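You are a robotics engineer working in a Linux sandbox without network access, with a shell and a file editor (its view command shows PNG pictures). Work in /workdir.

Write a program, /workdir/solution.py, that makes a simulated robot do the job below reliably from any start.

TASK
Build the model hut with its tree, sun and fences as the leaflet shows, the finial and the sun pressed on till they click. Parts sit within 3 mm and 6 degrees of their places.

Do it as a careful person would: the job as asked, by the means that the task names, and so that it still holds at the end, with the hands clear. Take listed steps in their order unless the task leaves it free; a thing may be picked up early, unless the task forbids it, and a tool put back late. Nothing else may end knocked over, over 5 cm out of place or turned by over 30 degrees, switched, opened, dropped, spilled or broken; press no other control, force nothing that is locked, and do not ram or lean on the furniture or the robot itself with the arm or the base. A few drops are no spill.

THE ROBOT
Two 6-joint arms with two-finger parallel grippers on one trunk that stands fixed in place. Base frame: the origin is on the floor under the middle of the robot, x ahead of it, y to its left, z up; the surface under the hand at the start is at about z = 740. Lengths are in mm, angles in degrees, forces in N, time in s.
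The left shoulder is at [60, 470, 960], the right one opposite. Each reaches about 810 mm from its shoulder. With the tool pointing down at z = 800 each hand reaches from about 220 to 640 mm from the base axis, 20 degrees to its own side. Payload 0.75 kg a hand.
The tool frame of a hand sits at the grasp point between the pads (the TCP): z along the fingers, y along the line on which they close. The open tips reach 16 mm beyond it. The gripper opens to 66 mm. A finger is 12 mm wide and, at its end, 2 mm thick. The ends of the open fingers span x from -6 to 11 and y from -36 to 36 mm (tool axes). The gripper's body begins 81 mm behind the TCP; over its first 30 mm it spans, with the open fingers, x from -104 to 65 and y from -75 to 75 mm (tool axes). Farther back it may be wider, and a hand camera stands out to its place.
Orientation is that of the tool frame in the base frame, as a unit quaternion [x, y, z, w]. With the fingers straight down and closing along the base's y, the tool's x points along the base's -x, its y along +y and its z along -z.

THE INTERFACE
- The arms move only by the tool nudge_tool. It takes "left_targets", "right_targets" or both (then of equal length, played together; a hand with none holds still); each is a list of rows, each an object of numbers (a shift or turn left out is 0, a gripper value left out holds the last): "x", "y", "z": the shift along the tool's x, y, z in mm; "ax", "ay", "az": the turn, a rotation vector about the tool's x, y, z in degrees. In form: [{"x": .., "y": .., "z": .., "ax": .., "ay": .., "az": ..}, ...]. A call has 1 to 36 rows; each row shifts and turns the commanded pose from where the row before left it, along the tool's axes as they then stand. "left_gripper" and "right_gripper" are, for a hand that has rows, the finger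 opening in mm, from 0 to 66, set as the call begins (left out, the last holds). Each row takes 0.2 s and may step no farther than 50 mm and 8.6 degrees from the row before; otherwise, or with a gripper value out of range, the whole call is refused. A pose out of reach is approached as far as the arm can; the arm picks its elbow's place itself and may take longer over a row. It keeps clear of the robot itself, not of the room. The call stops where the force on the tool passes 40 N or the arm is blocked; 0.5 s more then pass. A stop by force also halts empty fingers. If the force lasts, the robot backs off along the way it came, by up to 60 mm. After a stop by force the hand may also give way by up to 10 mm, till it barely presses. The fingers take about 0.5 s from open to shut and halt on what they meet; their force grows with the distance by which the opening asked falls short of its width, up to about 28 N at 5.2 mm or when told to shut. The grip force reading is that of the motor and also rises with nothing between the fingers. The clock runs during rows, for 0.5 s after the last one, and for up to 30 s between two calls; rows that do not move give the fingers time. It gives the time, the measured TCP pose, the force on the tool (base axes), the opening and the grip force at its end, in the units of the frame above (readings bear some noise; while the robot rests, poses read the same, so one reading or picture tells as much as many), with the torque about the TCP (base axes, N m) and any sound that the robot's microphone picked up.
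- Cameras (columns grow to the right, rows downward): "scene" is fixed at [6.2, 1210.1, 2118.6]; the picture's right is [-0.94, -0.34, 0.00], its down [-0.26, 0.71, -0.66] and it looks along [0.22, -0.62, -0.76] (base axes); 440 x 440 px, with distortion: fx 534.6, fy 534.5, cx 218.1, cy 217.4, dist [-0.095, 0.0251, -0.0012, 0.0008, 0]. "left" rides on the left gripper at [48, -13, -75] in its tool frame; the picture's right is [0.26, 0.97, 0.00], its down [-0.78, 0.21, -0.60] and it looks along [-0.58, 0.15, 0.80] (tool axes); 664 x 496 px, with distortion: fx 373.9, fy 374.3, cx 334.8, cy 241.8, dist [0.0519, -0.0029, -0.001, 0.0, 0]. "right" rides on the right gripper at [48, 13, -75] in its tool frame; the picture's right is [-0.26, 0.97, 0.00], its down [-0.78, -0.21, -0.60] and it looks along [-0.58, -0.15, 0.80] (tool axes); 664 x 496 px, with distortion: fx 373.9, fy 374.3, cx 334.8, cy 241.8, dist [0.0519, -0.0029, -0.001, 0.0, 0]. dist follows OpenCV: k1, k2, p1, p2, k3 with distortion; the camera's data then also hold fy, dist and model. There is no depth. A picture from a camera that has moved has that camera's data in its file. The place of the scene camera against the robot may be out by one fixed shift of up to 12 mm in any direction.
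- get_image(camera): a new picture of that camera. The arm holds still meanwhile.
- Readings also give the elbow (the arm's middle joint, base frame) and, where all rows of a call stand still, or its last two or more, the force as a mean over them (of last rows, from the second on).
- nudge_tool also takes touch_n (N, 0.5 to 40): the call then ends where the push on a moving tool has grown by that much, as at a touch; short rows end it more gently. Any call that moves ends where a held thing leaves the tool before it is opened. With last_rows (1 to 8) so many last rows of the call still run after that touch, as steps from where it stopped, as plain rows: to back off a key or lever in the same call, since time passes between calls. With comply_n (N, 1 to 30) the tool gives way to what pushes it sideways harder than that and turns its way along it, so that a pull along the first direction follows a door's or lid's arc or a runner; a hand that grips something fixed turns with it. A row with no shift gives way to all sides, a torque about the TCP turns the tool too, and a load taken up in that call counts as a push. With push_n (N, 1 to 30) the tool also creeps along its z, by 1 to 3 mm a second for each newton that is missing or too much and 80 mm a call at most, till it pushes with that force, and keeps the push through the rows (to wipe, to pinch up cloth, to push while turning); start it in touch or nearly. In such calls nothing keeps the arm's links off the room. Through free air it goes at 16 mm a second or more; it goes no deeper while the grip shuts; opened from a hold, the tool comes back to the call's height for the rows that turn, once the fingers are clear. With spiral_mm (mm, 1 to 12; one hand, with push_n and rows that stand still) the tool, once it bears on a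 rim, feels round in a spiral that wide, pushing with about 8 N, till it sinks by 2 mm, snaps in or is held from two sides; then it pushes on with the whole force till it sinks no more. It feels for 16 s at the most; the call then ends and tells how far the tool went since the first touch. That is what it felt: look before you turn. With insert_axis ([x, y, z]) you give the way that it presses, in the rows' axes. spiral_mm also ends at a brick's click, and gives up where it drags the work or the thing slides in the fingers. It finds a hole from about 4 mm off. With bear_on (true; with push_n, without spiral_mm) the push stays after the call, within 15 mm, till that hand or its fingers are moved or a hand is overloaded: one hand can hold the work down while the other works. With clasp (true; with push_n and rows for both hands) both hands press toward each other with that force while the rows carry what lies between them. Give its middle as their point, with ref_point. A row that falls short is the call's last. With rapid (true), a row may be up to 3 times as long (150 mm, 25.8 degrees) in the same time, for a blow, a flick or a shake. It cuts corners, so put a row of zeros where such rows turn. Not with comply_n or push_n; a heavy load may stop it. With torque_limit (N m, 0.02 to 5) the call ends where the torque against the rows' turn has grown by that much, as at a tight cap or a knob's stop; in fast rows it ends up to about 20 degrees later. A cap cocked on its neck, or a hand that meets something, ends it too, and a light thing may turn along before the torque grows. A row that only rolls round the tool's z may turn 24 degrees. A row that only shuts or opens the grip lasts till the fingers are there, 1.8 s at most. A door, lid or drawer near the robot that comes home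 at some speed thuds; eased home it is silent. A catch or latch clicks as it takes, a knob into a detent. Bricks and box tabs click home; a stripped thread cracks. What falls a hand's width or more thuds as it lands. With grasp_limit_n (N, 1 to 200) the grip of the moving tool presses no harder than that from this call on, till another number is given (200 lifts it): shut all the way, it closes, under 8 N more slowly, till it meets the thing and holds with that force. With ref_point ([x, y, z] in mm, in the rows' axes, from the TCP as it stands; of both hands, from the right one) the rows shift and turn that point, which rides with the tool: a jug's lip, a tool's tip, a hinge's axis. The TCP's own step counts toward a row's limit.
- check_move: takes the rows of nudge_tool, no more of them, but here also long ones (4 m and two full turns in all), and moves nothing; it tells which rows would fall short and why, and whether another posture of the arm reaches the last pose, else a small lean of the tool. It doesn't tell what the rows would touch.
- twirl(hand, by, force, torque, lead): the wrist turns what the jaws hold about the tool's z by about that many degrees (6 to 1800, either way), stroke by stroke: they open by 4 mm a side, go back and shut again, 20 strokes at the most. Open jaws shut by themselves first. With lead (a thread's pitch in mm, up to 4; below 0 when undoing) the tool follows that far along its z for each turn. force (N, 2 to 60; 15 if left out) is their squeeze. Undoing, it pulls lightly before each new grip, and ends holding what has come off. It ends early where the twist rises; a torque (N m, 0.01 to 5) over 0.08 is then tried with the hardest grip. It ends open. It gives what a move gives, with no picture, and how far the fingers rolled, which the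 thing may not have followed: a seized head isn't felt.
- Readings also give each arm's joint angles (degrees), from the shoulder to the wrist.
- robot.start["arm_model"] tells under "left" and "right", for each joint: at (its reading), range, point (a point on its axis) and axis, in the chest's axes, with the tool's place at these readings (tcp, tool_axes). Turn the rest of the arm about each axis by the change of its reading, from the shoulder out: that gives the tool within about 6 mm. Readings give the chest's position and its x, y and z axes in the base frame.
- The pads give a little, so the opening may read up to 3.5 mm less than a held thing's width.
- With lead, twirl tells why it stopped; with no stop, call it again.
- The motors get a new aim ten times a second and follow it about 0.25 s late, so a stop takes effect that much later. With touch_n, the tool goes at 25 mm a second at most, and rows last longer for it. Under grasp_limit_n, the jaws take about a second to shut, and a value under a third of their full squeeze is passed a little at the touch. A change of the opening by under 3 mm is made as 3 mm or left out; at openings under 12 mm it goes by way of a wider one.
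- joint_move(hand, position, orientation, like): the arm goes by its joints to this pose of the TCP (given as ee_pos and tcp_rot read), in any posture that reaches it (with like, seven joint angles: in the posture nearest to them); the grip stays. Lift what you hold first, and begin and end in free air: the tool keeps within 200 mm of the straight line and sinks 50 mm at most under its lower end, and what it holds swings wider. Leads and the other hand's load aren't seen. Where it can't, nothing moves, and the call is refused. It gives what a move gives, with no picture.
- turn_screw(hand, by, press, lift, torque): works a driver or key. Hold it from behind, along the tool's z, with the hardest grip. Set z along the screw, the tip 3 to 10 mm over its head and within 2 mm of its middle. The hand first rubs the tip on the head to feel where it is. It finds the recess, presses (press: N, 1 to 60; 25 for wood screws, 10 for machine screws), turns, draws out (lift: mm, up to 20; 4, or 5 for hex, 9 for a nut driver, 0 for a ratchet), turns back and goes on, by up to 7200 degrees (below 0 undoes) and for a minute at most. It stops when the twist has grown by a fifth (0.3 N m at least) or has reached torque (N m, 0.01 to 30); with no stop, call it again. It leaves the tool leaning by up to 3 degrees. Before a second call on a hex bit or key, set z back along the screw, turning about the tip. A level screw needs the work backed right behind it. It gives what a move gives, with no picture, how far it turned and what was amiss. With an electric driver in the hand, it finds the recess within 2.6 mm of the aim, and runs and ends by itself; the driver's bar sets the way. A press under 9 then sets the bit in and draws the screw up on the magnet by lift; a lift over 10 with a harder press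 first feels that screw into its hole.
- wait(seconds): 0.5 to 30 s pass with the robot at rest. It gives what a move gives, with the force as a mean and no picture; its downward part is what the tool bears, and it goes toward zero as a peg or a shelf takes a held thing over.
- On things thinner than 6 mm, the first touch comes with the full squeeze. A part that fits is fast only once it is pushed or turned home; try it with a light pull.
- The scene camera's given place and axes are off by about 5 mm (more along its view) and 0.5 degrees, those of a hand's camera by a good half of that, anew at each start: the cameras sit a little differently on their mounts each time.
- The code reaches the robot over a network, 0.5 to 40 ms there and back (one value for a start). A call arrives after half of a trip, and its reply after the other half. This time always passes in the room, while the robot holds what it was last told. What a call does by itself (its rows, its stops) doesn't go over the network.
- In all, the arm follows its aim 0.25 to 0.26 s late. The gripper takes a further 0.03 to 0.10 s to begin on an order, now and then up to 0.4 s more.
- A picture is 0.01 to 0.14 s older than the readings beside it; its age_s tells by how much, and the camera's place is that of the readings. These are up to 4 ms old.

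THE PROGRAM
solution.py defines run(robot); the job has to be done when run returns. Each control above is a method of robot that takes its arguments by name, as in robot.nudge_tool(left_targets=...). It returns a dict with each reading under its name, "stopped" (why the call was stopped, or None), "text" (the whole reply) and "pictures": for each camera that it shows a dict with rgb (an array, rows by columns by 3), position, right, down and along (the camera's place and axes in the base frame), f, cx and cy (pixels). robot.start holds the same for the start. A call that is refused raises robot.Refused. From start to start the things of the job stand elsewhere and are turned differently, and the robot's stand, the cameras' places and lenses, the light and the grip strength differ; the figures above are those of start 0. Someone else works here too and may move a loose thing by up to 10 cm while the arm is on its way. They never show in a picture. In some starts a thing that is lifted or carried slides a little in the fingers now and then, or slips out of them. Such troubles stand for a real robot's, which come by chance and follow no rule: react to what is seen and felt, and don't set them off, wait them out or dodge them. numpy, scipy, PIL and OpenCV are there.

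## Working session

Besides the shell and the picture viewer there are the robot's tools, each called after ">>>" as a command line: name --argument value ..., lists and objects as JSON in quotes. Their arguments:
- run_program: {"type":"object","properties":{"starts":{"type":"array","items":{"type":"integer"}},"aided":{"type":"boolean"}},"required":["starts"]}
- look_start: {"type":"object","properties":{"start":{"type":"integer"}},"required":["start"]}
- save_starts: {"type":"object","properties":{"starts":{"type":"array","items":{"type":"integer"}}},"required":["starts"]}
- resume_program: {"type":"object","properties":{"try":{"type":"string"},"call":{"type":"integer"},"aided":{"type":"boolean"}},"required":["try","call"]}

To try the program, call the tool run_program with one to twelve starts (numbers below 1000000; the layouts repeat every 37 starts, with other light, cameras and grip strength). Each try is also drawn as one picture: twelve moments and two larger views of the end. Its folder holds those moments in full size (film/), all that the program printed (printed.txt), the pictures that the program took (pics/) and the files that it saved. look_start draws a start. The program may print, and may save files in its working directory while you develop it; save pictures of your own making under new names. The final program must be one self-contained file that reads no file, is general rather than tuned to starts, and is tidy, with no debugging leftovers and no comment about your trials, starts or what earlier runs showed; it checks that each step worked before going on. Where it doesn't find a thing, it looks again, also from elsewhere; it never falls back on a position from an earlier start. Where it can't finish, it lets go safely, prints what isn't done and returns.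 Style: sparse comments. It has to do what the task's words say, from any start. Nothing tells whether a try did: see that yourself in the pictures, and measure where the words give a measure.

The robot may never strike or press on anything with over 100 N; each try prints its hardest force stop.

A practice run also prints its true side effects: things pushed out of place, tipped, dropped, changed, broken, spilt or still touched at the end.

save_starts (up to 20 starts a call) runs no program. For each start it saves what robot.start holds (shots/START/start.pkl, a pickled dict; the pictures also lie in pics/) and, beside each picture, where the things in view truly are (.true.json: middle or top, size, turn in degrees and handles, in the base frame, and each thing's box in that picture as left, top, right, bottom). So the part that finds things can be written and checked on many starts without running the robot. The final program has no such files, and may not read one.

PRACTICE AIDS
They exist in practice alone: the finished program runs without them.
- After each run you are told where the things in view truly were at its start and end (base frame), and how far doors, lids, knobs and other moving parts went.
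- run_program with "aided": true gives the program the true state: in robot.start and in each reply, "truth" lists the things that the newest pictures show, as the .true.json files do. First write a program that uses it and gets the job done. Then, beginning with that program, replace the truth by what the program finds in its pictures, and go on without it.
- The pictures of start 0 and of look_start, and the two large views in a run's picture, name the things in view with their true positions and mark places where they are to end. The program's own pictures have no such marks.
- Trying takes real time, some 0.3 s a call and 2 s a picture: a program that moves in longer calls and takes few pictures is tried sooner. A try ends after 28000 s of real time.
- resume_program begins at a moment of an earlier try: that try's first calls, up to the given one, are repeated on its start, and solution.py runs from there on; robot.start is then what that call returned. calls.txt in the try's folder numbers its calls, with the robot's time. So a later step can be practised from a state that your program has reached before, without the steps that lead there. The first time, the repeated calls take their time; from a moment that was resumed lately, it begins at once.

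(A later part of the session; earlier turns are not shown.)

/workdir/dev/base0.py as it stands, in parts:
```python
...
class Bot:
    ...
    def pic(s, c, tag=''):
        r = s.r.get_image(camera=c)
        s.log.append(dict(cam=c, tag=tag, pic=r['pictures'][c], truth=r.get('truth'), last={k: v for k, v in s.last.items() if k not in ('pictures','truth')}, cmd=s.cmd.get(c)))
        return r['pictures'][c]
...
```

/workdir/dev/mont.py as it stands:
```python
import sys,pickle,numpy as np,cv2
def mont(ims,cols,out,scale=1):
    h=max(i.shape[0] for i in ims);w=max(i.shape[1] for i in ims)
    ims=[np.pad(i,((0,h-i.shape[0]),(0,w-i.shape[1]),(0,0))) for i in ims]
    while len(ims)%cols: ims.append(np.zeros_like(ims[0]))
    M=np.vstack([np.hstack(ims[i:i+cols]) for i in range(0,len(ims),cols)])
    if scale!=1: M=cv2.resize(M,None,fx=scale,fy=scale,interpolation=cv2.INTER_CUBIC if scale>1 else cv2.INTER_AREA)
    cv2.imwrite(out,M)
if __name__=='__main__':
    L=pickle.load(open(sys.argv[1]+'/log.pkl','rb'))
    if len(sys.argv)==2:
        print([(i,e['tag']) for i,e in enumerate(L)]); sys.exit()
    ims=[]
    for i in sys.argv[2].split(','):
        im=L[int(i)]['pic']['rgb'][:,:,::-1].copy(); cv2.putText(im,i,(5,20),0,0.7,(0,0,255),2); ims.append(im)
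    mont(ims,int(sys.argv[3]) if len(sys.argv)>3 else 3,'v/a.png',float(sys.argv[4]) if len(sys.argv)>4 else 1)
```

View /workdir/v/a.png

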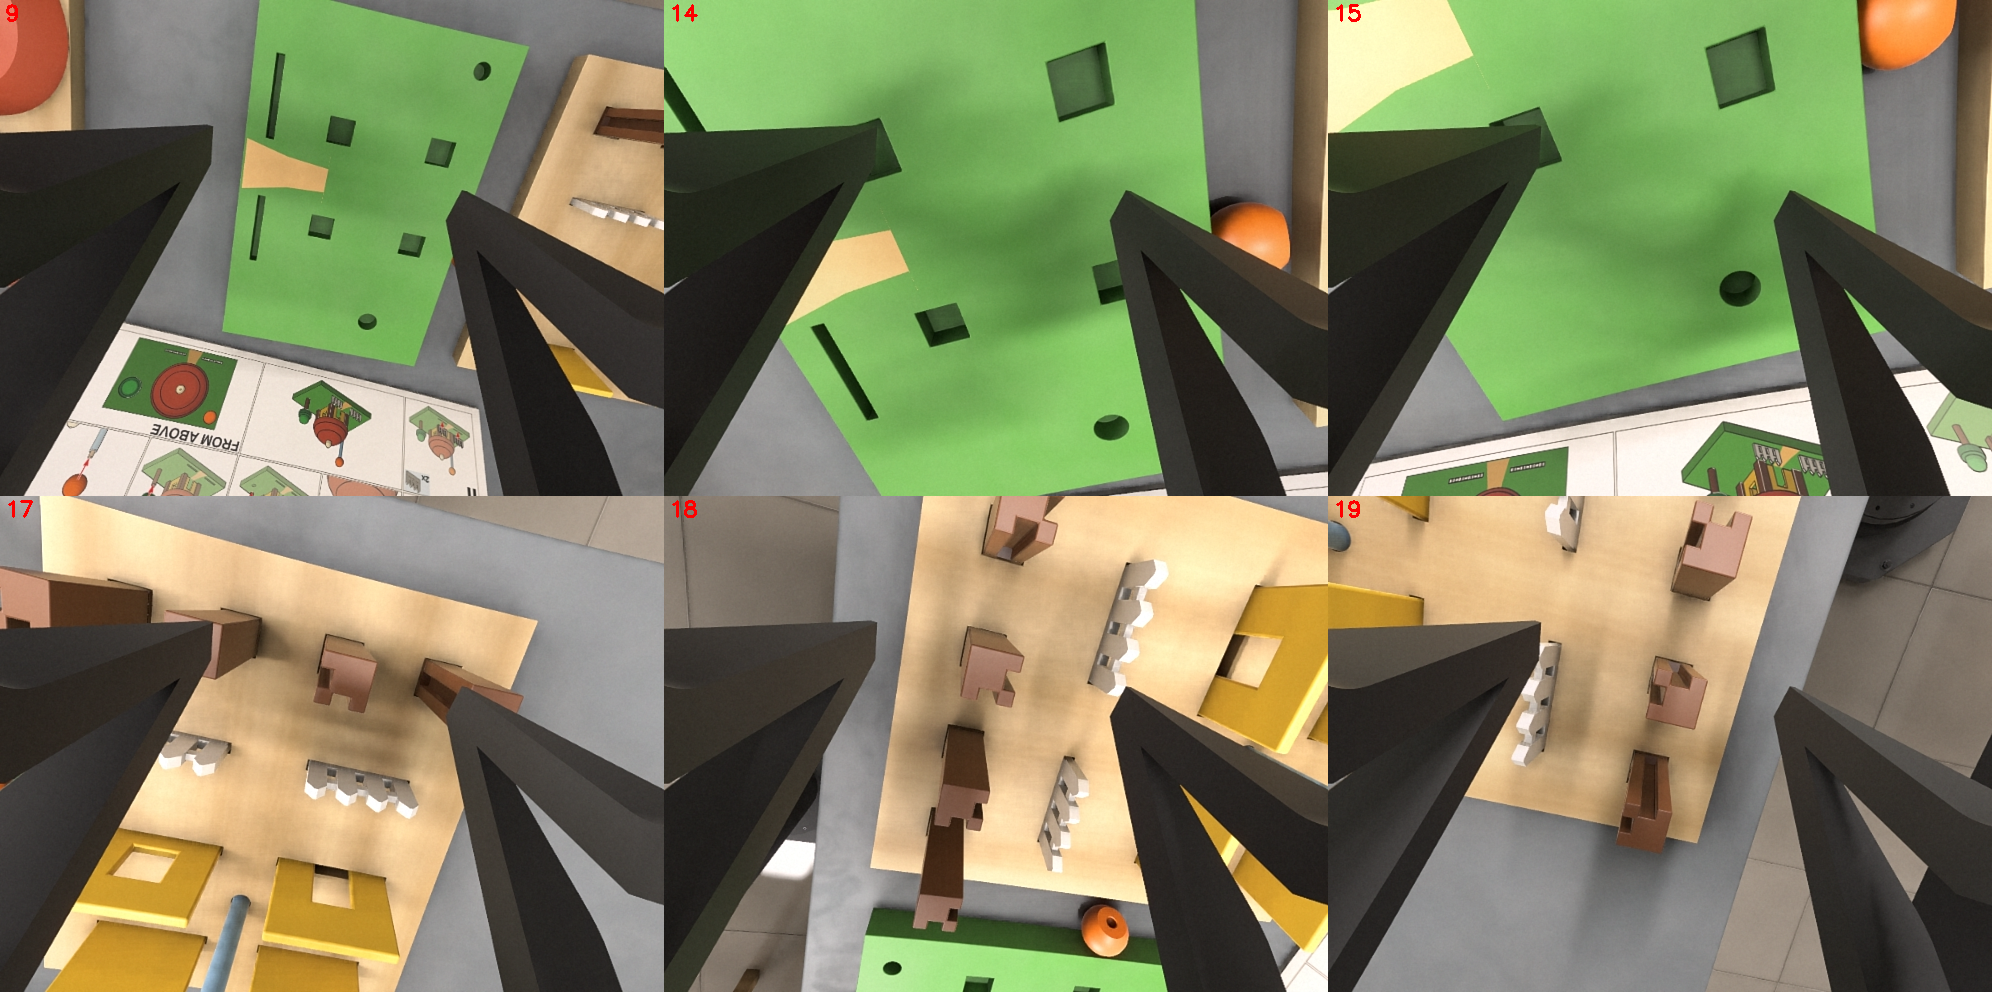

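```bash
cd /workdir && python3 dev/mont.py runs/005_start0 22,25,27,38,42,46,48,50,52
```

```text
(no output)
```

View /workdir/v/a.png

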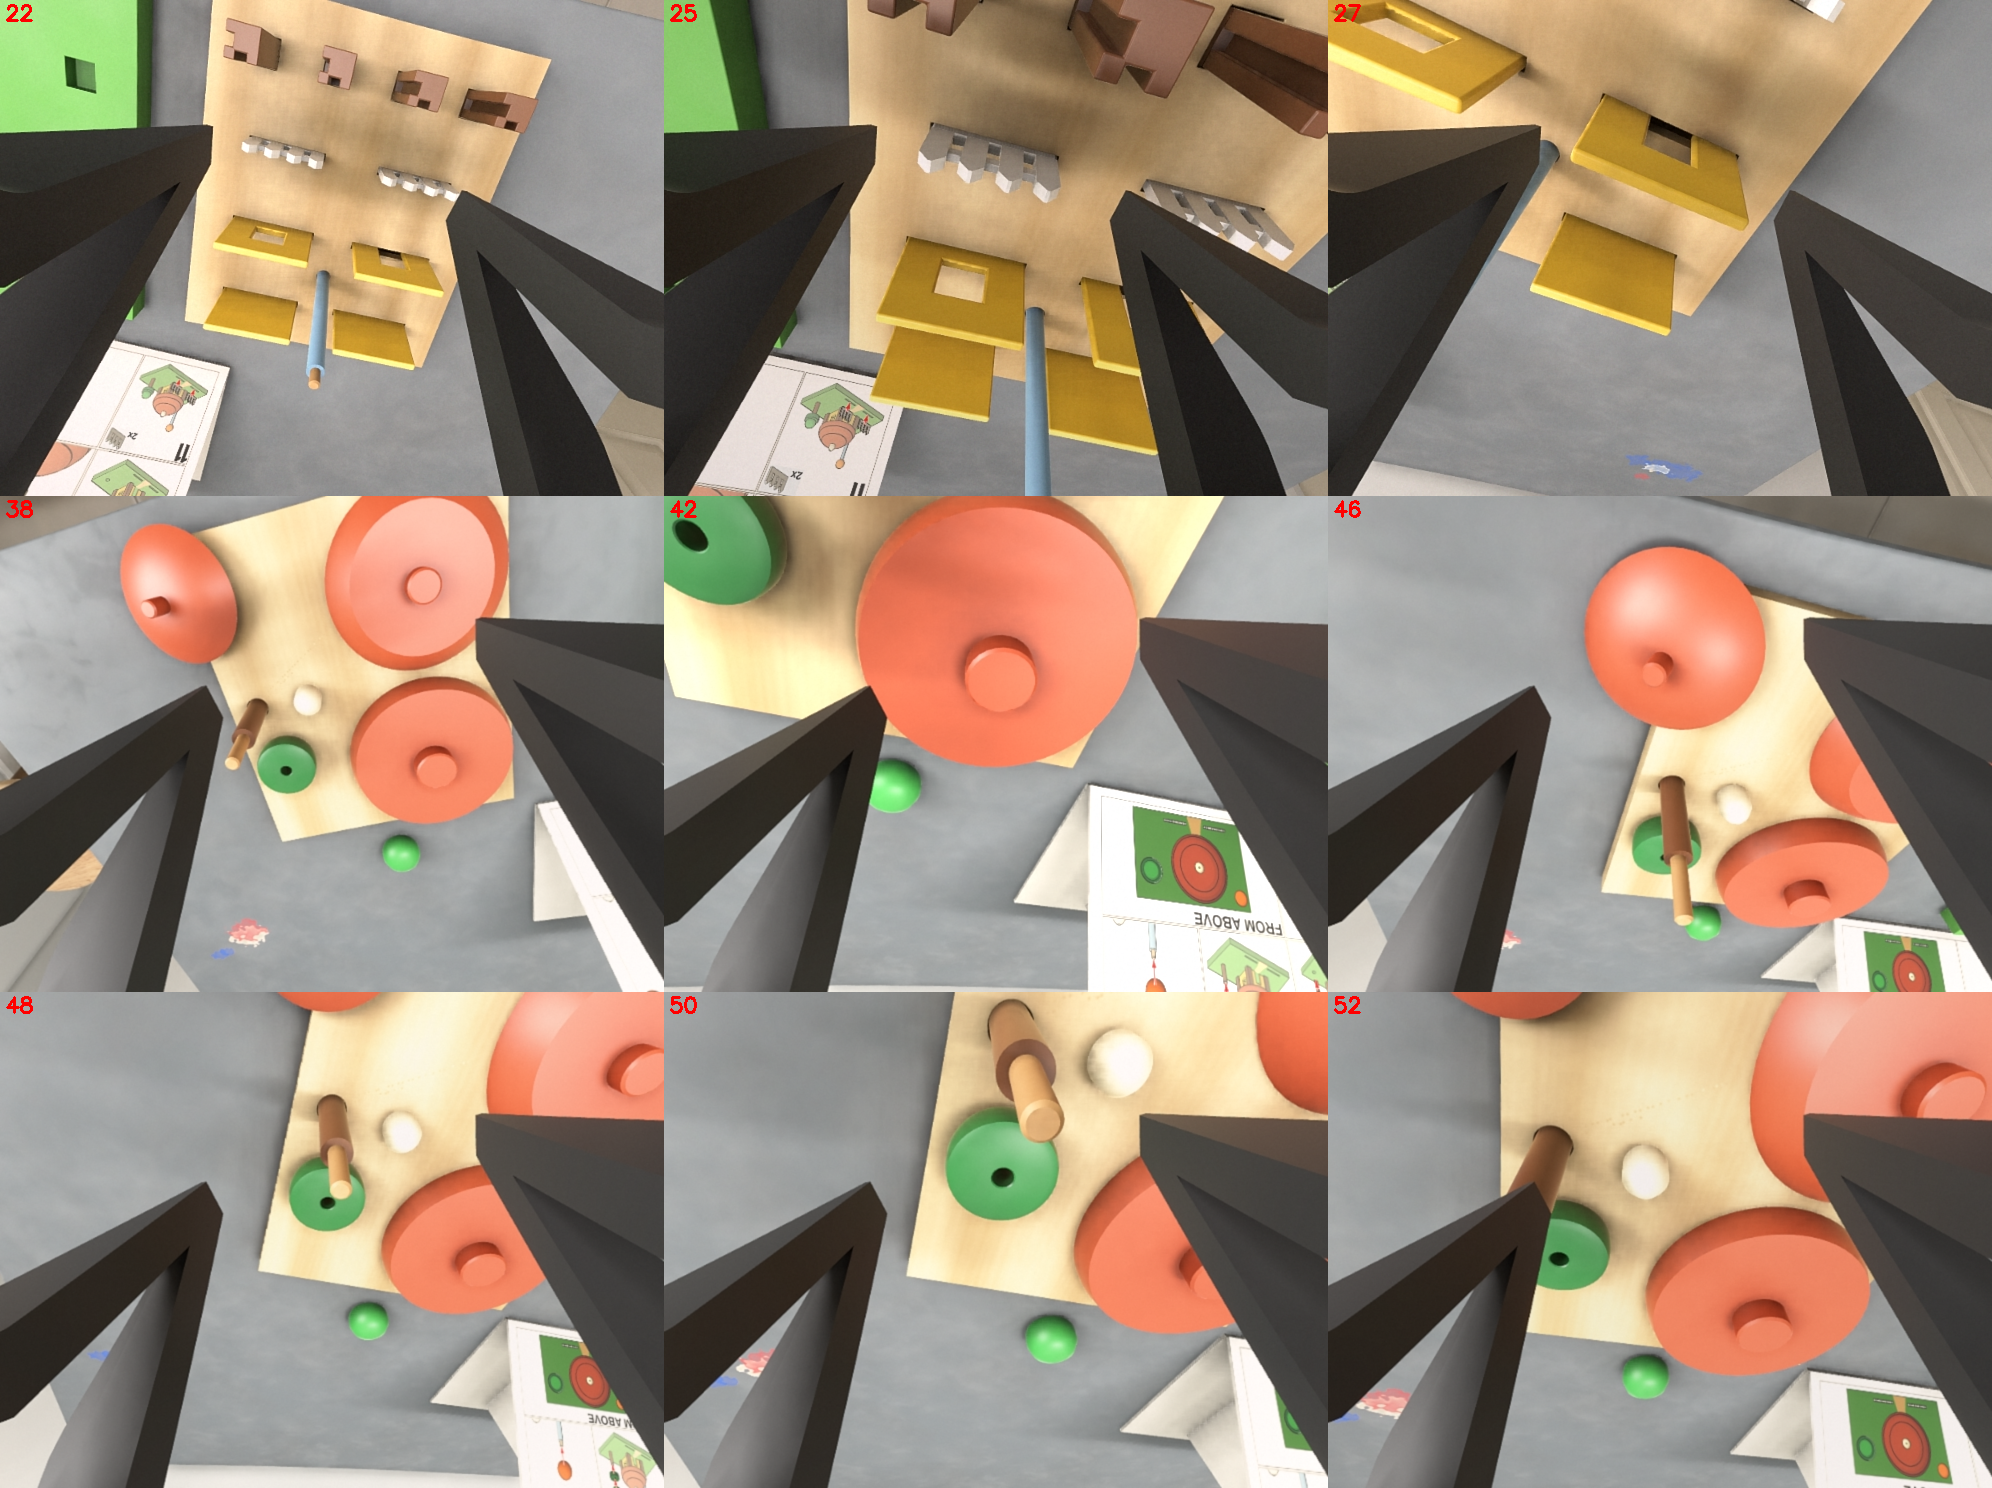

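```bash
cd /workdir && cat > dev/rect.py <<'EOF'
import pickle,numpy as np,cv2,sys
sys.path.insert(0,'dev')
from mont import mont
from scipy.spatial.transform import Rotation as Rot
np.set_printoptions(precision=2, suppress=True, linewidth=160)
L=pickle.load(open('runs/005_start0/log.pkl','rb'))
def KD(p): return np.array([[p['f'],0,p['cx']],[0,p['fy'],p['cy']],[0,0,1]]),np.array(p['dist'],float)
def pnp(p,obj,img):
    K,D=KD(p); R=np.array([p['right'],p['down'],p['along']]); 
    rv=cv2.Rodrigues(R)[0]; tv=(-R@p['position']).reshape(3,1)
    ok,rv,tv=cv2.solvePnP(np.array(obj,float),np.array(img,float),K,D,rv,tv,True)
    R2=cv2.Rodrigues(rv)[0]
    print('dpos',-R2.T@tv.ravel()-p['position'],'drot',Rot.from_matrix(R2.T@R).as_rotvec(degrees=True))
    return rv,tv
def rect(p,rv,tv,x0,x1,y0,y1,z,s=3,grid=10):
    K,D=KD(p)
    X,Y=np.meshgrid(np.arange(x0,x1,1/s),np.arange(y1,y0,-1/s))
    uv=cv2.projectPoints(np.c_[X.ravel(),Y.ravel(),np.full(X.size,z)],rv,tv,K,D)[0].reshape(*X.shape,2).astype(np.float32)
    im=cv2.remap(p['rgb'][:,:,::-1],uv,None,cv2.INTER_CUBIC)
    return im
def grid(im,x0,y1,s,ox,oy,g=20):
    o=im.copy()
    for k in range(-20,21):
        u=int(round((ox+k*g-x0)*s)); v=int(round((y1-oy-k*g)*s))
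        cv2.line(o,(u,0),(u,9999),(255,0,0),1);cv2.line(o,(0,v),(9999,v),(255,0,0),1)
        cv2.putText(im,str(k*g),(u,10),0,0.35,(0,0,255),1);cv2.putText(im,str(k*g),(0,v),0,0.35,(0,0,255),1)
    return cv2.addWeighted(im,.75,o,.25,0)
if __name__=='__main__':
    p=L[9]['pic']
    rv,tv=pnp(p,[[315,274,766],[615,274,766],[615,74,766],[315,74,766]],[[528.5,46.5],[415.5,365.5],[222.5,331],[262,-18]])
    a=grid(rect(p,rv,tv,305,625,64,284,766),305,284,3,465,174)
    p=L[22]['pic']
    rv,tv=pnp(p,[[354,475,830],[354,419,830],[353,363,830],[492,501+36.5,817],[492,501-36.5,817],[491,391+36.5,817],[491,391-36.5,817],[567,536.5,817],[566,353.5,817]],
      [[426,91],[337,69],[241,40],[441,292],[353,278],[306,263],[215,244],[413,366],[205,325]])
    b=grid(rect(p,rv,tv,300,620,310,590,758),300,590,3,460,446)
    mont([a,b],2,'v/a.png')
EOF
python3 dev/rect.py
```

```text
dpos [0.41 0.48 3.9 ] drot [-4.53  0.53 -2.3 ]
dpos [-3.83  4.5  -1.43] drot [-4.13 -2.19 -2.18]
```

View /workdir/v/a.png

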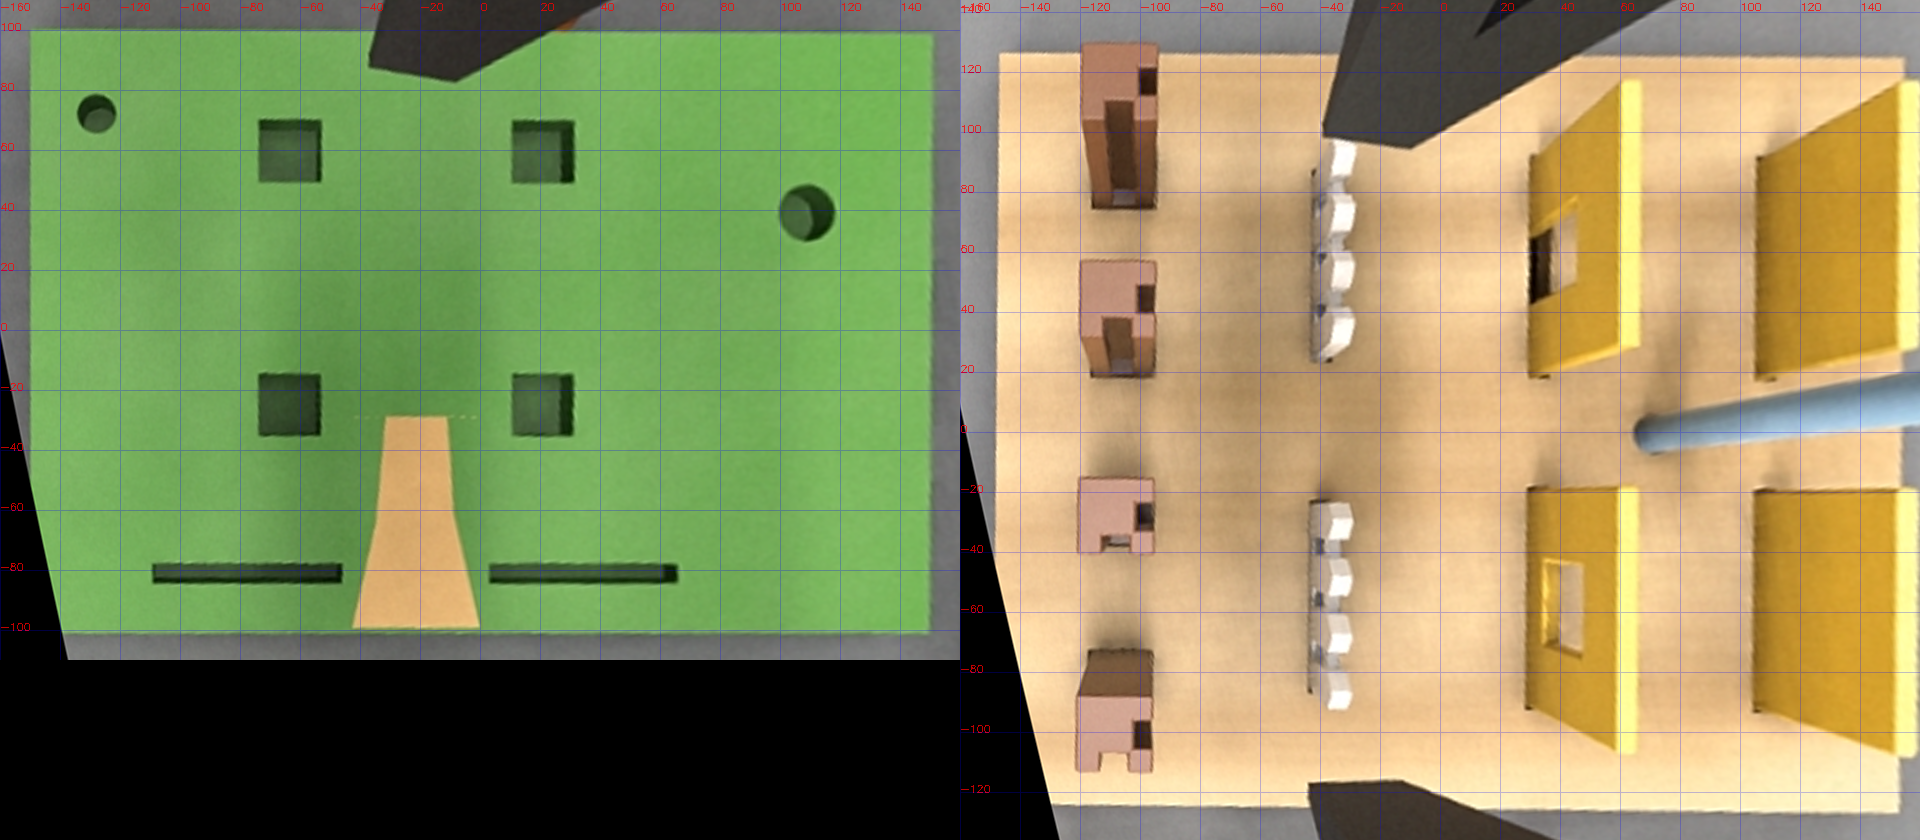

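```bash
cd /workdir && cat > dev/core0.py <<'EOF'
import numpy as np, cv2
from scipy.spatial import ConvexHull
from scipy.spatial.transform import Rotation as Rot
np.set_printoptions(precision=2, suppress=True, linewidth=170)
def rot(v): return cv2.Rodrigues(np.radians(np.asarray(v, float)))[0]
def rotvec(R): return Rot.from_matrix(R).as_rotvec(degrees=True)
def rz(a): return rot((0, 0, a))
def ry(a): return rot((0, a, 0))
def rx(a): return rot((a, 0, 0))
def frame(p=(0, 0, 0), R=np.eye(3)):
    T = np.eye(4); T[:3, :3] = R; T[:3, 3] = p; return T
def inv(T): return frame(-T[:3, :3].T @ T[:3, 3], T[:3, :3].T)
def twist(v): return frame(v[:3], rot(v[3:]))
def untwist(T): return np.r_[T[:3, 3], rotvec(T[:3, :3])]
def carry(T, P): return np.asarray(P, float) @ T[:3, :3].T + T[:3, 3]
def unit(v): return v / (np.linalg.norm(v, axis=-1, keepdims=True) + 1e-12)
def rect(w, h, x=0, y=0): return np.array([[-w, -h], [w, -h], [w, h], [-w, h]]) / 2 + (x, y)
def circle(r, x=0, y=0, n=40):
    a = np.arange(n) * 2 * np.pi / n
    return np.c_[np.cos(a), np.sin(a)] * r + (x, y)
SMOOTH, CREASE, RIM = 0, 1, 2
class Shape:
    def __init__(s, solid=True):
        s.E = np.zeros((0, 14)); s.solids = []; s.solid = solid
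    def edges(s, A, B, N1, N2, kind, mat, T=np.eye(4)):
        n = len(A); R = T[:3, :3]
        N1, N2 = (np.broadcast_to(N, (n, 3)) @ R.T for N in (N1, N2))
        s.E = np.vstack([s.E, np.c_[carry(T, A), carry(T, B), N1, N2, np.broadcast_to(kind, n), np.full(n, mat)]])
        return s
    def block(s, P):
        if not s.solid: return s
        H = np.unique(ConvexHull(P).equations.round(4), axis=0); c = (P.min(0) + P.max(0)) / 2
        s.solids.append((H, c, np.linalg.norm(P - c, axis=1).max())); return s
    def outline(s, poly, z, mat, up=1, kind=CREASE, hole=False, T=np.eye(4)):
        A = np.c_[poly, np.full(len(poly), z)]; B = np.roll(A, -1, 0)
        side = unit(np.cross(B - A, (0, 0, -1 if hole else 1)))
        s.edges(A, B, (0, 0, up), side, RIM if hole else kind, mat, T)
        return A, side
    def prism(s, poly, z0, z1, mat, T=np.eye(4), bottom=True):
        A, side = s.outline(poly, z1, mat, T=T)
        B = A - (0, 0, z1 - z0)
        if bottom: s.outline(poly, z0, mat, -1, T=T)
        prev = np.roll(side, 1, 0); convex = np.cross(prev, side)[:, 2] > 0
        s.edges(A[convex], B[convex], prev[convex], side[convex], CREASE, mat, T)
        return s.block(carry(T, np.r_[A, B]))
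    def lathe(s, prof, mat, sharp=(), n=48):
        prof = np.array(prof, float); c = circle(1, n=n); m = unit(c + np.roll(c, -1, 0))
        V = np.array([np.c_[c * r, np.full(n, z)] for r, z in prof])
        d = unit(np.diff(prof, axis=0))
        N = np.array([np.c_[m * dz, np.full(n, -dr)] for dr, dz in d])
        for k in range(len(d)):
            if abs(d[k, 1]) > 1e-6: s.edges(V[k], V[k + 1], N[k], np.roll(N[k], 1, 0), SMOOTH, mat)
            if k: s.edges(V[k], np.roll(V[k], -1, 0), N[k], N[k - 1], CREASE if k in sharp else SMOOTH, mat)
        return s.block(V[:, ::3].reshape(-1, 3))
class Cam:
    def __init__(s, pic):
        s.rgb = pic['rgb']; s.img = cv2.GaussianBlur(s.rgb.astype(np.float32), (0, 0), 0.6)
        s.f = np.array([pic['f'], pic.get('fy', pic['f'])]); s.c = np.array([pic['cx'], pic['cy']]); s.d = np.array(pic['dist'], float)
        U, _, V = np.linalg.svd(np.c_[pic['right'], pic['down'], pic['along']])
        s.read = frame(pic['position'], U @ V); s.T = s.read.copy(); s.mask = None
    def pix(s, P):
        z = np.maximum(P[:, 2], 1); x, y = P[:, 0] / z, P[:, 1] / z
        r2 = np.minimum(x * x + y * y, 2.5); k1, k2, p1, p2, _ = s.d; k = 1 + r2 * (k1 + k2 * r2)
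        return np.c_[x * k + 2 * p1 * x * y + p2 * (r2 + 2 * x * x), y * k + p1 * (r2 + 2 * y * y) + 2 * p2 * x * y] * s.f + s.c
    def ray(s, uv):
        K = np.array([[s.f[0], 0, s.c[0]], [0, s.f[1], s.c[1]], [0, 0, 1]])
        n = cv2.undistortPoints(np.asarray(uv, float).reshape(-1, 1, 2), K, s.d).reshape(-1, 2)
        return np.c_[n, np.ones(len(n))]
def hidden(eye, P, shape):
    out = np.zeros(len(P), bool); D = P - eye; L = np.linalg.norm(D, axis=1); D = D / L[:, None]
    for H, c, r in shape.solids:
        t = D @ (c - eye); i = np.flatnonzero(((c - eye) @ (c - eye) - t * t < r * r) & (t - r < L))
        if not len(i): continue
        den = D[i] @ H[:, :3].T; t = -(H[:, :3] @ eye + H[:, 3] + 0.3) / np.where(np.abs(den) < 1e-9, 1e-9, den)
        t0 = np.where(den < 0, t, -1e9).max(1); t1 = np.where(den >= 0, t, 1e9).min(1)
        out[i] |= (t0 < t1) & (t0 < L[i] - 1) & (t1 > 0)
    return out
def samples(cam, shape, T, others, gap=4):
    E = shape.E; eye = inv(T)[:3, 3]; to = unit(eye - E[:, :3])
    f1, f2 = (to * E[:, 6:9]).sum(1), (to * E[:, 9:12]).sum(1)
    sil = (f1 > 0) != (f2 > 0)
    idx = np.flatnonzero(np.where(E[:, 12] == RIM, f1 > 0.1, sil | ((E[:, 12] > 0) & (f1 > 0))))
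    A, B = carry(T, E[idx, :3]), carry(T, E[idx, 3:6])
    ok = (A[:, 2] > 5) & (B[:, 2] > 5); idx, A, B = idx[ok], A[ok], B[ok]
    ln = np.minimum(np.linalg.norm(cam.pix(A) - cam.pix(B), axis=1), 1500) + 1e-9; cum = np.r_[0, np.cumsum(ln)]
    at = np.arange(gap / 2, cum[-1], gap); k = np.searchsorted(cum, at) - 1; w = (at - cum[k]) / ln[k]
    w = w * A[k, 2] / (w * A[k, 2] + (1 - w) * B[k, 2])
    P = A[k] + w[:, None] * (B[k] - A[k]); uv = cam.pix(P)
    t = unit(cam.pix(P + 0.2 * unit(B[k] - A[k])) - uv); n = np.c_[t[:, 1], -t[:, 0]]
    e = idx[k]; out = np.where((E[e, 12] == RIM)[:, None], E[e, 9:12], E[e, 6:9] + E[e, 9:12])
    n *= np.where(((cam.pix(P + 0.2 * out @ T[:3, :3].T) - uv) * n).sum(1) < 0, -1, 1)[:, None]
    h, wd = cam.rgb.shape[:2]
    ok = (uv[:, 0] > 4) & (uv[:, 1] > 4) & (uv[:, 0] < wd - 5) & (uv[:, 1] < h - 5) & ((ln[k] < 12) | (np.minimum(w, 1 - w) * ln[k] > 1.5))
    if cam.mask is not None: ok[ok] &= ~cam.mask[uv[ok, 1].astype(int), uv[ok, 0].astype(int)]
    for sh, To in others:
        Ti = inv(To); ok[ok] &= ~hidden(Ti[:3, 3], carry(Ti, P[ok]), sh)
    return dict(e=e[ok], w=w[ok], uv=uv[ok], n=n[ok], sil=sil[e[ok]], kind=E[e[ok], 12])
def search(cam, S, r):
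    o = np.arange(-r - 1, r + 1.01, 0.5); n = S['n']; t = np.c_[-n[:, 1], n[:, 0]]
    if not len(n): return np.zeros((0, 2)), np.zeros(0)
    c = sum(cv2.remap(cam.img, ((S['uv'] + k * t)[:, None] + o[None, :, None] * n[:, None]).astype(np.float32), None, cv2.INTER_CUBIC, borderMode=cv2.BORDER_REPLICATE) for k in (-1, 0, 1)) / 3
    d = c[:, 2:] - c[:, :-2]; g = np.linalg.norm(d, axis=2); o = o[1:-1]
    g = np.where((S['kind'] == RIM)[:, None] & (d.sum(2) > 0), 0, g)
    pk = (g[:, 1:-1] >= g[:, :-2]) & (g[:, 1:-1] > g[:, 2:])
    sc = np.where(pk, g[:, 1:-1] ** 0.7 * np.exp(-0.5 * (o[1:-1] / (0.7 * r)) ** 2), 0)
    k = sc.argmax(1) + 1; i = np.arange(len(k)); a, b, cc = g[i, k - 1], g[i, k], g[i, k + 1]
    off = o[k] + 0.25 * (a - cc) / np.minimum(a - 2 * b + cc, -1e-6)
    return S['uv'] + np.clip(off, -r - 1, r + 1)[:, None] * n, np.where(sc.max(1) > 0, b, 0)
def finger_mask(rgb):
    m = (cv2.GaussianBlur(rgb, (0, 0), 1).max(2) < 95) & (np.ptp(rgb.astype(int), axis=2) < 30)
    m = cv2.morphologyEx(m.astype(np.uint8), cv2.MORPH_OPEN, np.ones((7, 7)))
    n, lab, st, _ = cv2.connectedComponentsWithStats(m)
    m = np.isin(lab, [i for i in range(1, n) if st[i, 4] > 8000])
    return cv2.dilate(m.astype(np.uint8), np.ones((9, 9))) > 0
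EOF
cat > dev/ba.py <<'EOF'
import sys,pickle; sys.path.insert(0,'dev')
from core0 import *
from mont import mont
def overlay(cam, items, scale=2, crop=None):
    im = cv2.resize(cam.rgb[:, :, ::-1], None, fx=scale, fy=scale, interpolation=cv2.INTER_CUBIC)
    rel = [(sh, inv(cam.T) @ T) for sh, T in items]
    for sh, T in rel:
        for u, v in (samples(cam, sh, T, rel, gap=3)['uv'] + .5) * scale - .5: cv2.circle(im, (int(round(u*4)), int(round(v*4))), 3, (255, 0, 255), -1, cv2.LINE_AA, 2)
    if crop is not None: im = im[crop[1]*scale:crop[3]*scale, crop[0]*scale:crop[2]*scale]
    return im
def ba(cams, build, par, free, radii=(8, 5, 3, 2, 2), fixcam=False, sig=None, camsig=(8,8,8,3,3,3), thr=6):
    """build(par, solid) -> list of (shape, T)."""
    par = dict(par); p0 = dict(par)
    for r in radii:
        items = build(par, True); obs = []
        for cam in cams:
            rel = [(sh, inv(cam.T) @ T) for sh, T in items]; o = []
            for sh, T in rel:
                S = samples(cam, sh, T, rel, gap=3); q, g = search(cam, S, r); ok = g > thr
                o.append((S['e'][ok], S['w'][ok], S['n'][ok], q[ok]))
            obs.append(o)
        def world(par):
            it = build(par, False)
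            return [np.vstack([carry(T, sh.E[e, :3] + w[:, None] * (sh.E[e, 3:6] - sh.E[e, :3])) for (sh, T), (e, w, n, q) in zip(it, o)]) for o in obs]
        N = [np.vstack([x[2] for x in o]) for o in obs]; Q = [np.vstack([x[3] for x in o]) for o in obs]
        res = lambda i, W, T: ((cams[i].pix(carry(inv(T), W)) - Q[i]) * N[i]).sum(1)
        W = world(par); dW = [[(a - b) / 0.01 for a, b in zip(world({**par, k: par[k] + 0.01}), W)] for k in free]
        nf = len(free); x = np.zeros(nf)
        for it in range(6):
            n = nf + 6 * len(cams); H = np.zeros((n, n)); g = np.zeros(n); rms = []
            for i, cam in enumerate(cams):
                Wi = W[i] + sum(dW[k][i] * x[k] for k in range(nf)); e = res(i, Wi, cam.T)
                J = np.array([(res(i, Wi + dW[k][i] * 0.01, cam.T) - e) / 0.01 for k in range(nf)] + [(res(i, Wi, cam.T @ twist(np.eye(6)[k] * 0.01)) - e) / 0.01 for k in range(6)]).T
                w = 1 / (1 + (e / (0.2 * r)) ** 2) / 0.25; ix = np.r_[np.arange(nf), nf + 6 * i + np.arange(6)]
                H[np.ix_(ix, ix)] += J.T @ (J * w[:, None]); g[ix] += J.T @ (w * e); rms.append(np.median(np.abs(e)) if len(e) else 0)
                H[ix[-6:], ix[-6:]] += 1e9 if fixcam else 1 / np.array(camsig, float) ** 2
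            for j, k in enumerate(free):
                s_ = (sig or {}).get(k, 3.0); H[j, j] += 1 / s_ ** 2; g[j] += (par[k] + x[j] - p0[k]) / s_ ** 2
            d = -np.linalg.solve(H, g); x += d[:nf]
            for i, cam in enumerate(cams): cam.T = cam.T @ twist(d[nf + 6 * i:nf + 6 * i + 6])
        for j, k in enumerate(free): par[k] += x[j]
    return par, np.array(rms), [len(q) for q in Q]
def coarse(cam, items, R=44):
    gx, gy = (cv2.Sobel(cv2.GaussianBlur(cam.img, (0, 0), 1.2), cv2.CV_32F, a, b) / 8 for a, b in ((1, 0), (0, 1)))
    G = np.array([np.linalg.norm(gx * np.cos(a) + gy * np.sin(a), axis=2) for a in np.arange(8) * np.pi / 8])
    G = np.minimum(G, 10) - 0.7 * np.minimum(np.roll(G, 4, 0), 10); G[:, cam.mask] = 0
    G = np.pad(G, ((0, 0), (R + 1, R + 1), (R + 1, R + 1))); best = (-1, None)
    for roll in (-4, -2, 0, 2, 4):
        Tc = cam.T @ frame(R=rz(roll)); rel = [(sh, inv(Tc) @ T) for sh, T in items]
        S = [samples(cam, sh, T, rel, gap=8) for sh, T in rel]; uv = np.vstack([s['uv'] for s in S]); n = np.vstack([s['n'] for s in S])
        o = np.round(np.arctan2(n[:, 1], n[:, 0]) / np.pi * 8).astype(int) % 8; rays = cam.ray(uv)
        for ax in np.arange(-6, 6.1, 0.4):
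            for ay in np.arange(-6, 6.1, 0.4):
                Rr = rot((ax, ay, 0)); p = np.round(cam.pix(rays @ Rr * 100)).astype(int) + R + 1
                sc = G[o, np.clip(p[:, 1], 0, G.shape[1] - 1), np.clip(p[:, 0], 0, G.shape[2] - 1)].sum()
                if sc > best[0]: best = (sc, Tc @ frame(R=Rr))
    cam.T = best[1]
def load(run, idx):
    L = pickle.load(open(run + '/log.pkl', 'rb')); cams = []
    for i in idx:
        c = Cam(L[i]['pic']); c.mask = finger_mask(c.rgb); c.e = L[i]; c.i = i; cams.append(c)
    return cams
def show(par, keys): print(' '.join('%s=%.2f' % (k, par[k]) for k in keys))
EOF
cat > dev/geo1.py <<'EOF'
from ba import *
UP = frame(R=rx(90))
def lawn(p, solid):
    s = Shape(solid).prism(rect(300, 200), -26, 0, 0, bottom=False)
    for a in (-1, 1):
        for b in (-1, 1): s.outline(rect(p['hs'], p['hs'], p['hx'] + a * p['hp'], p['hy'] + b * p['hp']), 0, 0, hole=True)
        s.outline(rect(p['sl'], p['sw'], p['sx'] + a * p['sp'], p['sy']), 0, 0, hole=True)
    s.outline(circle(p['pr'], p['px'], p['py']), 0, 0, hole=True); s.outline(circle(p['tr'], p['tx'], p['ty']), 0, 0, hole=True)
    x = p['hx']
    s.outline(np.array([[x - p['a0'], p['b0']], [x + p['a0'], p['b0']], [x + p['a1'], p['b1']], [x + p['a2'], p['b2']], [x - p['a2'], p['b2']], [x - p['a1'], p['b1']]]), 0.2, 0)
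    return s
def build(p, solid):
    out = [(lawn(p, solid), frame((465, 174, 766)))]
    T = frame((p['Tx'], p['Ty'], p['Tz']), rz(p['Ta']))
    out.append((Shape(solid).prism(rect(p['Tl'], p['Tw']), 740 - p['Tz'], 0, 0, bottom=False), T))
    h, g, d = p['pw'] / 2, p['gw'] / 2, p['pw'] / 2 - p['gd']
    post = Shape(solid).prism(np.array([[-h, -h], [-g, -h], [-g, -d], [g, -d], [g, -h], [h, -h], [h, -g], [d, -g], [d, g], [h, g], [h, h], [-h, h]]), 0, 82, 0)
    for y in (-1.5, -.5, .5, 1.5): out.append((post, T @ frame((p['Px'], p['Py'] + y * p['Pp'], 748 - p['Tz']))))
    wall = Shape(solid).prism(rect(p['wt'], p['wl']), 0, p['wh'], 0)
    for x in ('W1', 'W2'):
        for y in (-1, 1): out.append((wall, T @ frame((p[x], p['Py'] + y * p['Wy'], 748 - p['Tz']))))
    pole = Shape(solid).lathe([(0, 0), (p['or'], 0), (p['or'], p['oh']), (0, p['oh'])], 0, (2,)).lathe([(p['ir'], p['oh']), (p['ir'], p['ih'] - 1), (p['ir'] - 1, p['ih']), (0, p['ih'])], 0)
    out.append((pole, T @ frame((p['Ox'], p['Oy'], 746 - p['Tz']))))
    return out
par = dict(hs=21, hx=-22, hy=17, hp=42, sl=63, sw=7, sx=-22, sp=56, sy=-81, pr=6.5, px=-128, py=72, tr=9.5, tx=109, ty=39, a0=21, b0=-99, a1=13, b1=-63, a2=10.5, b2=-29,
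    Tx=463, Ty=446, Tz=758, Ta=-0.4, Tl=300, Tw=250, pw=20, gw=7, gd=5, Px=-109.3, Py=0.5, Pp=56, wt=6, wl=73, wh=69, W1=28.6, W2=103.6, Wy=55, oh=140, ir=3.5, ih=155, Ox=66, Oy=0.5, **{'or': 6})
if __name__ == '__main__':
    cams = load('runs/005_start0', [0] + list(range(9, 29)))
    for c in cams: coarse(c, build(par, True)[:-1])
    b2 = lambda p, s: build(p, s)[:-1]
    ba(cams, b2, par, [], radii=(8, 8, 5, 3))
    free = [k for k in par if k not in ('oh', 'ir', 'ih', 'Ox', 'Oy', 'or')]
    par, rms, n = ba(cams, b2, par, free, radii=(4, 3, 2, 2))
    show(par, free); print(rms, n)
    for c in cams:
        Rt = Rot.from_quat(c.e['last']['left_tcp_rot']).as_matrix()
        print(c.i, c.T[:3, 3] - c.read[:3, 3], rotvec(c.T[:3, :3] @ c.read[:3, :3].T), 'tool', Rt.T @ rotvec(c.T[:3, :3] @ c.read[:3, :3].T), c.e['last']['left_joint angles'])
    pickle.dump((par, {c.i: c.T for c in cams}), open('dev/geo1.pkl', 'wb'))
    mont([overlay(c, build(par, True), 1) for c in cams if c.i in (11, 13, 20, 24, 25, 28)], 3, 'v/a.png')
EOF
time python3 dev/geo1.py
```

```text
hs=20.84 hx=-21.99 hy=18.08 hp=42.05 sl=62.94 sw=6.77 sx=-22.04 sp=56.00 sy=-80.05 pr=6.37 px=-128.12 py=72.09 tr=9.36 tx=108.13 ty=40.14 a0=21.30 b0=-98.20 a1=12.70 b1=-60.31 a2=10.27 b2=-27.92 Tx=461.18 Ty=446.54 Tz=757.99 Ta=-0.25 Tl=300.29 Tw=250.46 pw=19.74 gw=7.35 gd=4.93 Px=-108.12 Py=0.01 Pp=56.20 wt=5.79 wl=71.41 wh=68.92 W1=30.12 W2=105.20 Wy=55.08
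[0.1  0.07 0.06 0.07 0.07 0.08 0.11 0.09 0.08 0.15 0.18 0.22 0.14 0.14 0.13 0.13 0.15 0.22 0.15 0.15 0.11] [969, 926, 750, 690, 923, 677, 611, 501, 665, 1064, 1031, 718, 1048, 756, 991, 1029, 908, 1055, 657, 629, 654]
0 [-2.68  0.31  2.27] [-3.95  0.06 -2.2 ] tool [3.93 0.03 2.23] [38.9, -0.1, 0.0, 102.5, -0.2, 78.6, 38.8]
9 [-2.49  3.54  2.52] [-4.93  0.06 -2.24] tool [4.2  0.03 3.41] [38.8, 31.2, 0.0, 57.8, 9.1, 102.6, 39.6]
10 [-0.49  2.58 -0.67] [-4.63  0.86 -2.46] tool [ 3.26 -2.3   3.5 ] [38.6, 29.8, 0.0, 62.5, -0.4, 103.9, -1.3]
11 [-0.38 -0.33 -3.11] [-3.58  0.61 -2.61] tool [ 0.09 -3.51  2.76] [33.6, 22.6, 0.0, 74.3, -8.5, 90.3, -56.0]
12 [-3.58  1.5   4.79] [-4.02  0.59 -2.5 ] tool [3.22 2.5  2.49] [49.8, 26.4, 0.0, 68.7, -0.5, 85.2, 79.5]
13 [-1.13 -1.16 -1.14] [-3.11 -1.01 -2.58] tool [-2.76 -1.74  2.6 ] [22.7, 30.3, 0.0, 62.1, 0.1, 87.6, -107.2]
14 [-0.81  0.74 -1.17] [-4.39  0.31 -1.41] tool [ 3.48 -1.94  2.34] [35.8, 38.1, 0.0, 78.9, 1.1, 77.6, 5.5]
15 [-1.16  2.73 -1.58] [-4.51  0.08 -1.97] tool [ 3.32 -2.19  2.9 ] [30.7, 55.2, 0.0, 46.0, 0.0, 93.6, 0.7]
16 [-0.84 -0.62  0.34] [-4.44  0.85 -1.5 ] tool [ 3.77 -1.49  2.51] [44.2, 42.2, 0.0, 71.2, 3.1, 80.8, 13.5]
17 [-2.39  3.01 -3.32] [-3.62 -2.07 -1.06] tool [ 3.06 -2.06  2.21] [-0.7, 10.6, 0.0, 114.2, 0.1, 74.8, -0.9]
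18 [-2.82 -0.56 -4.83] [-2.86 -0.06 -1.55] tool [-0.55 -2.87  1.42] [11.1, 0.7, 0.0, 127.5, -23.0, 57.4, -65.2]
19 [-2.91  5.88  1.78] [-1.23 -3.68 -0.13] tool [3.42 1.21 1.39] [-12.9, 1.7, 0.0, 126.6, 23.6, 58.2, 63.0]
20 [-2.43  0.07  0.06] [-1.5  -2.33 -1.26] tool [-2.66  0.79  1.27] [-3.9, 1.8, 0.0, 124.5, 0.6, 52.9, -144.1]
21 [-2.87  2.73  0.61] [-2.35 -2.27 -1.22] tool [3.27 0.08 1.21] [2.2, -3.1, 0.0, 130.7, 0.6, 51.8, 46.8]
22 [-2.45  3.79 -1.68] [-4.02 -1.8  -1.95] tool [ 3.4  -1.75  2.93] [5.7, 6.0, 0.0, 96.7, 1.7, 92.2, 6.1]
23 [-0.91  2.36 -3.99] [-2.93 -1.39 -2.27] tool [-0.15 -3.18  2.34] [-1.4, 1.6, 0.0, 104.2, -8.4, 80.2, -59.6]
24 [-4.13  3.31  2.87] [-3.44 -2.49 -1.75] tool [3.52 1.73 2.4 ] [9.7, 7.4, 0.0, 95.3, 9.6, 80.9, 67.8]
25 [-0.92  1.75 -0.79] [-2.73 -1.58 -1.18] tool [ 2.75 -1.57  1.15] [12.5, 8.8, 0.0, 120.4, 0.3, 50.2, 12.4]
26 [-0.41  2.51 -1.19] [-2.78 -1.53 -1.41] tool [ 2.49 -1.98  1.39] [10.6, 19.4, 0.0, 101.7, 0.4, 58.3, 0.3]
27 [-1.35  5.41 -2.04] [-2.23 -2.3  -1.49] tool [ 2.61 -1.86  1.49] [-3.7, 18.7, 0.0, 103.0, 0.6, 57.7, 6.0]
28 [-1.82  4.48 -0.67] [-2.78 -1.98 -1.96] tool [ 2.81 -1.94  1.94] [2.9, 19.1, 0.0, 87.3, 0.4, 72.9, 3.2]
real	0m20.884s
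user	0m22.680s
sys	0m0.822s
```

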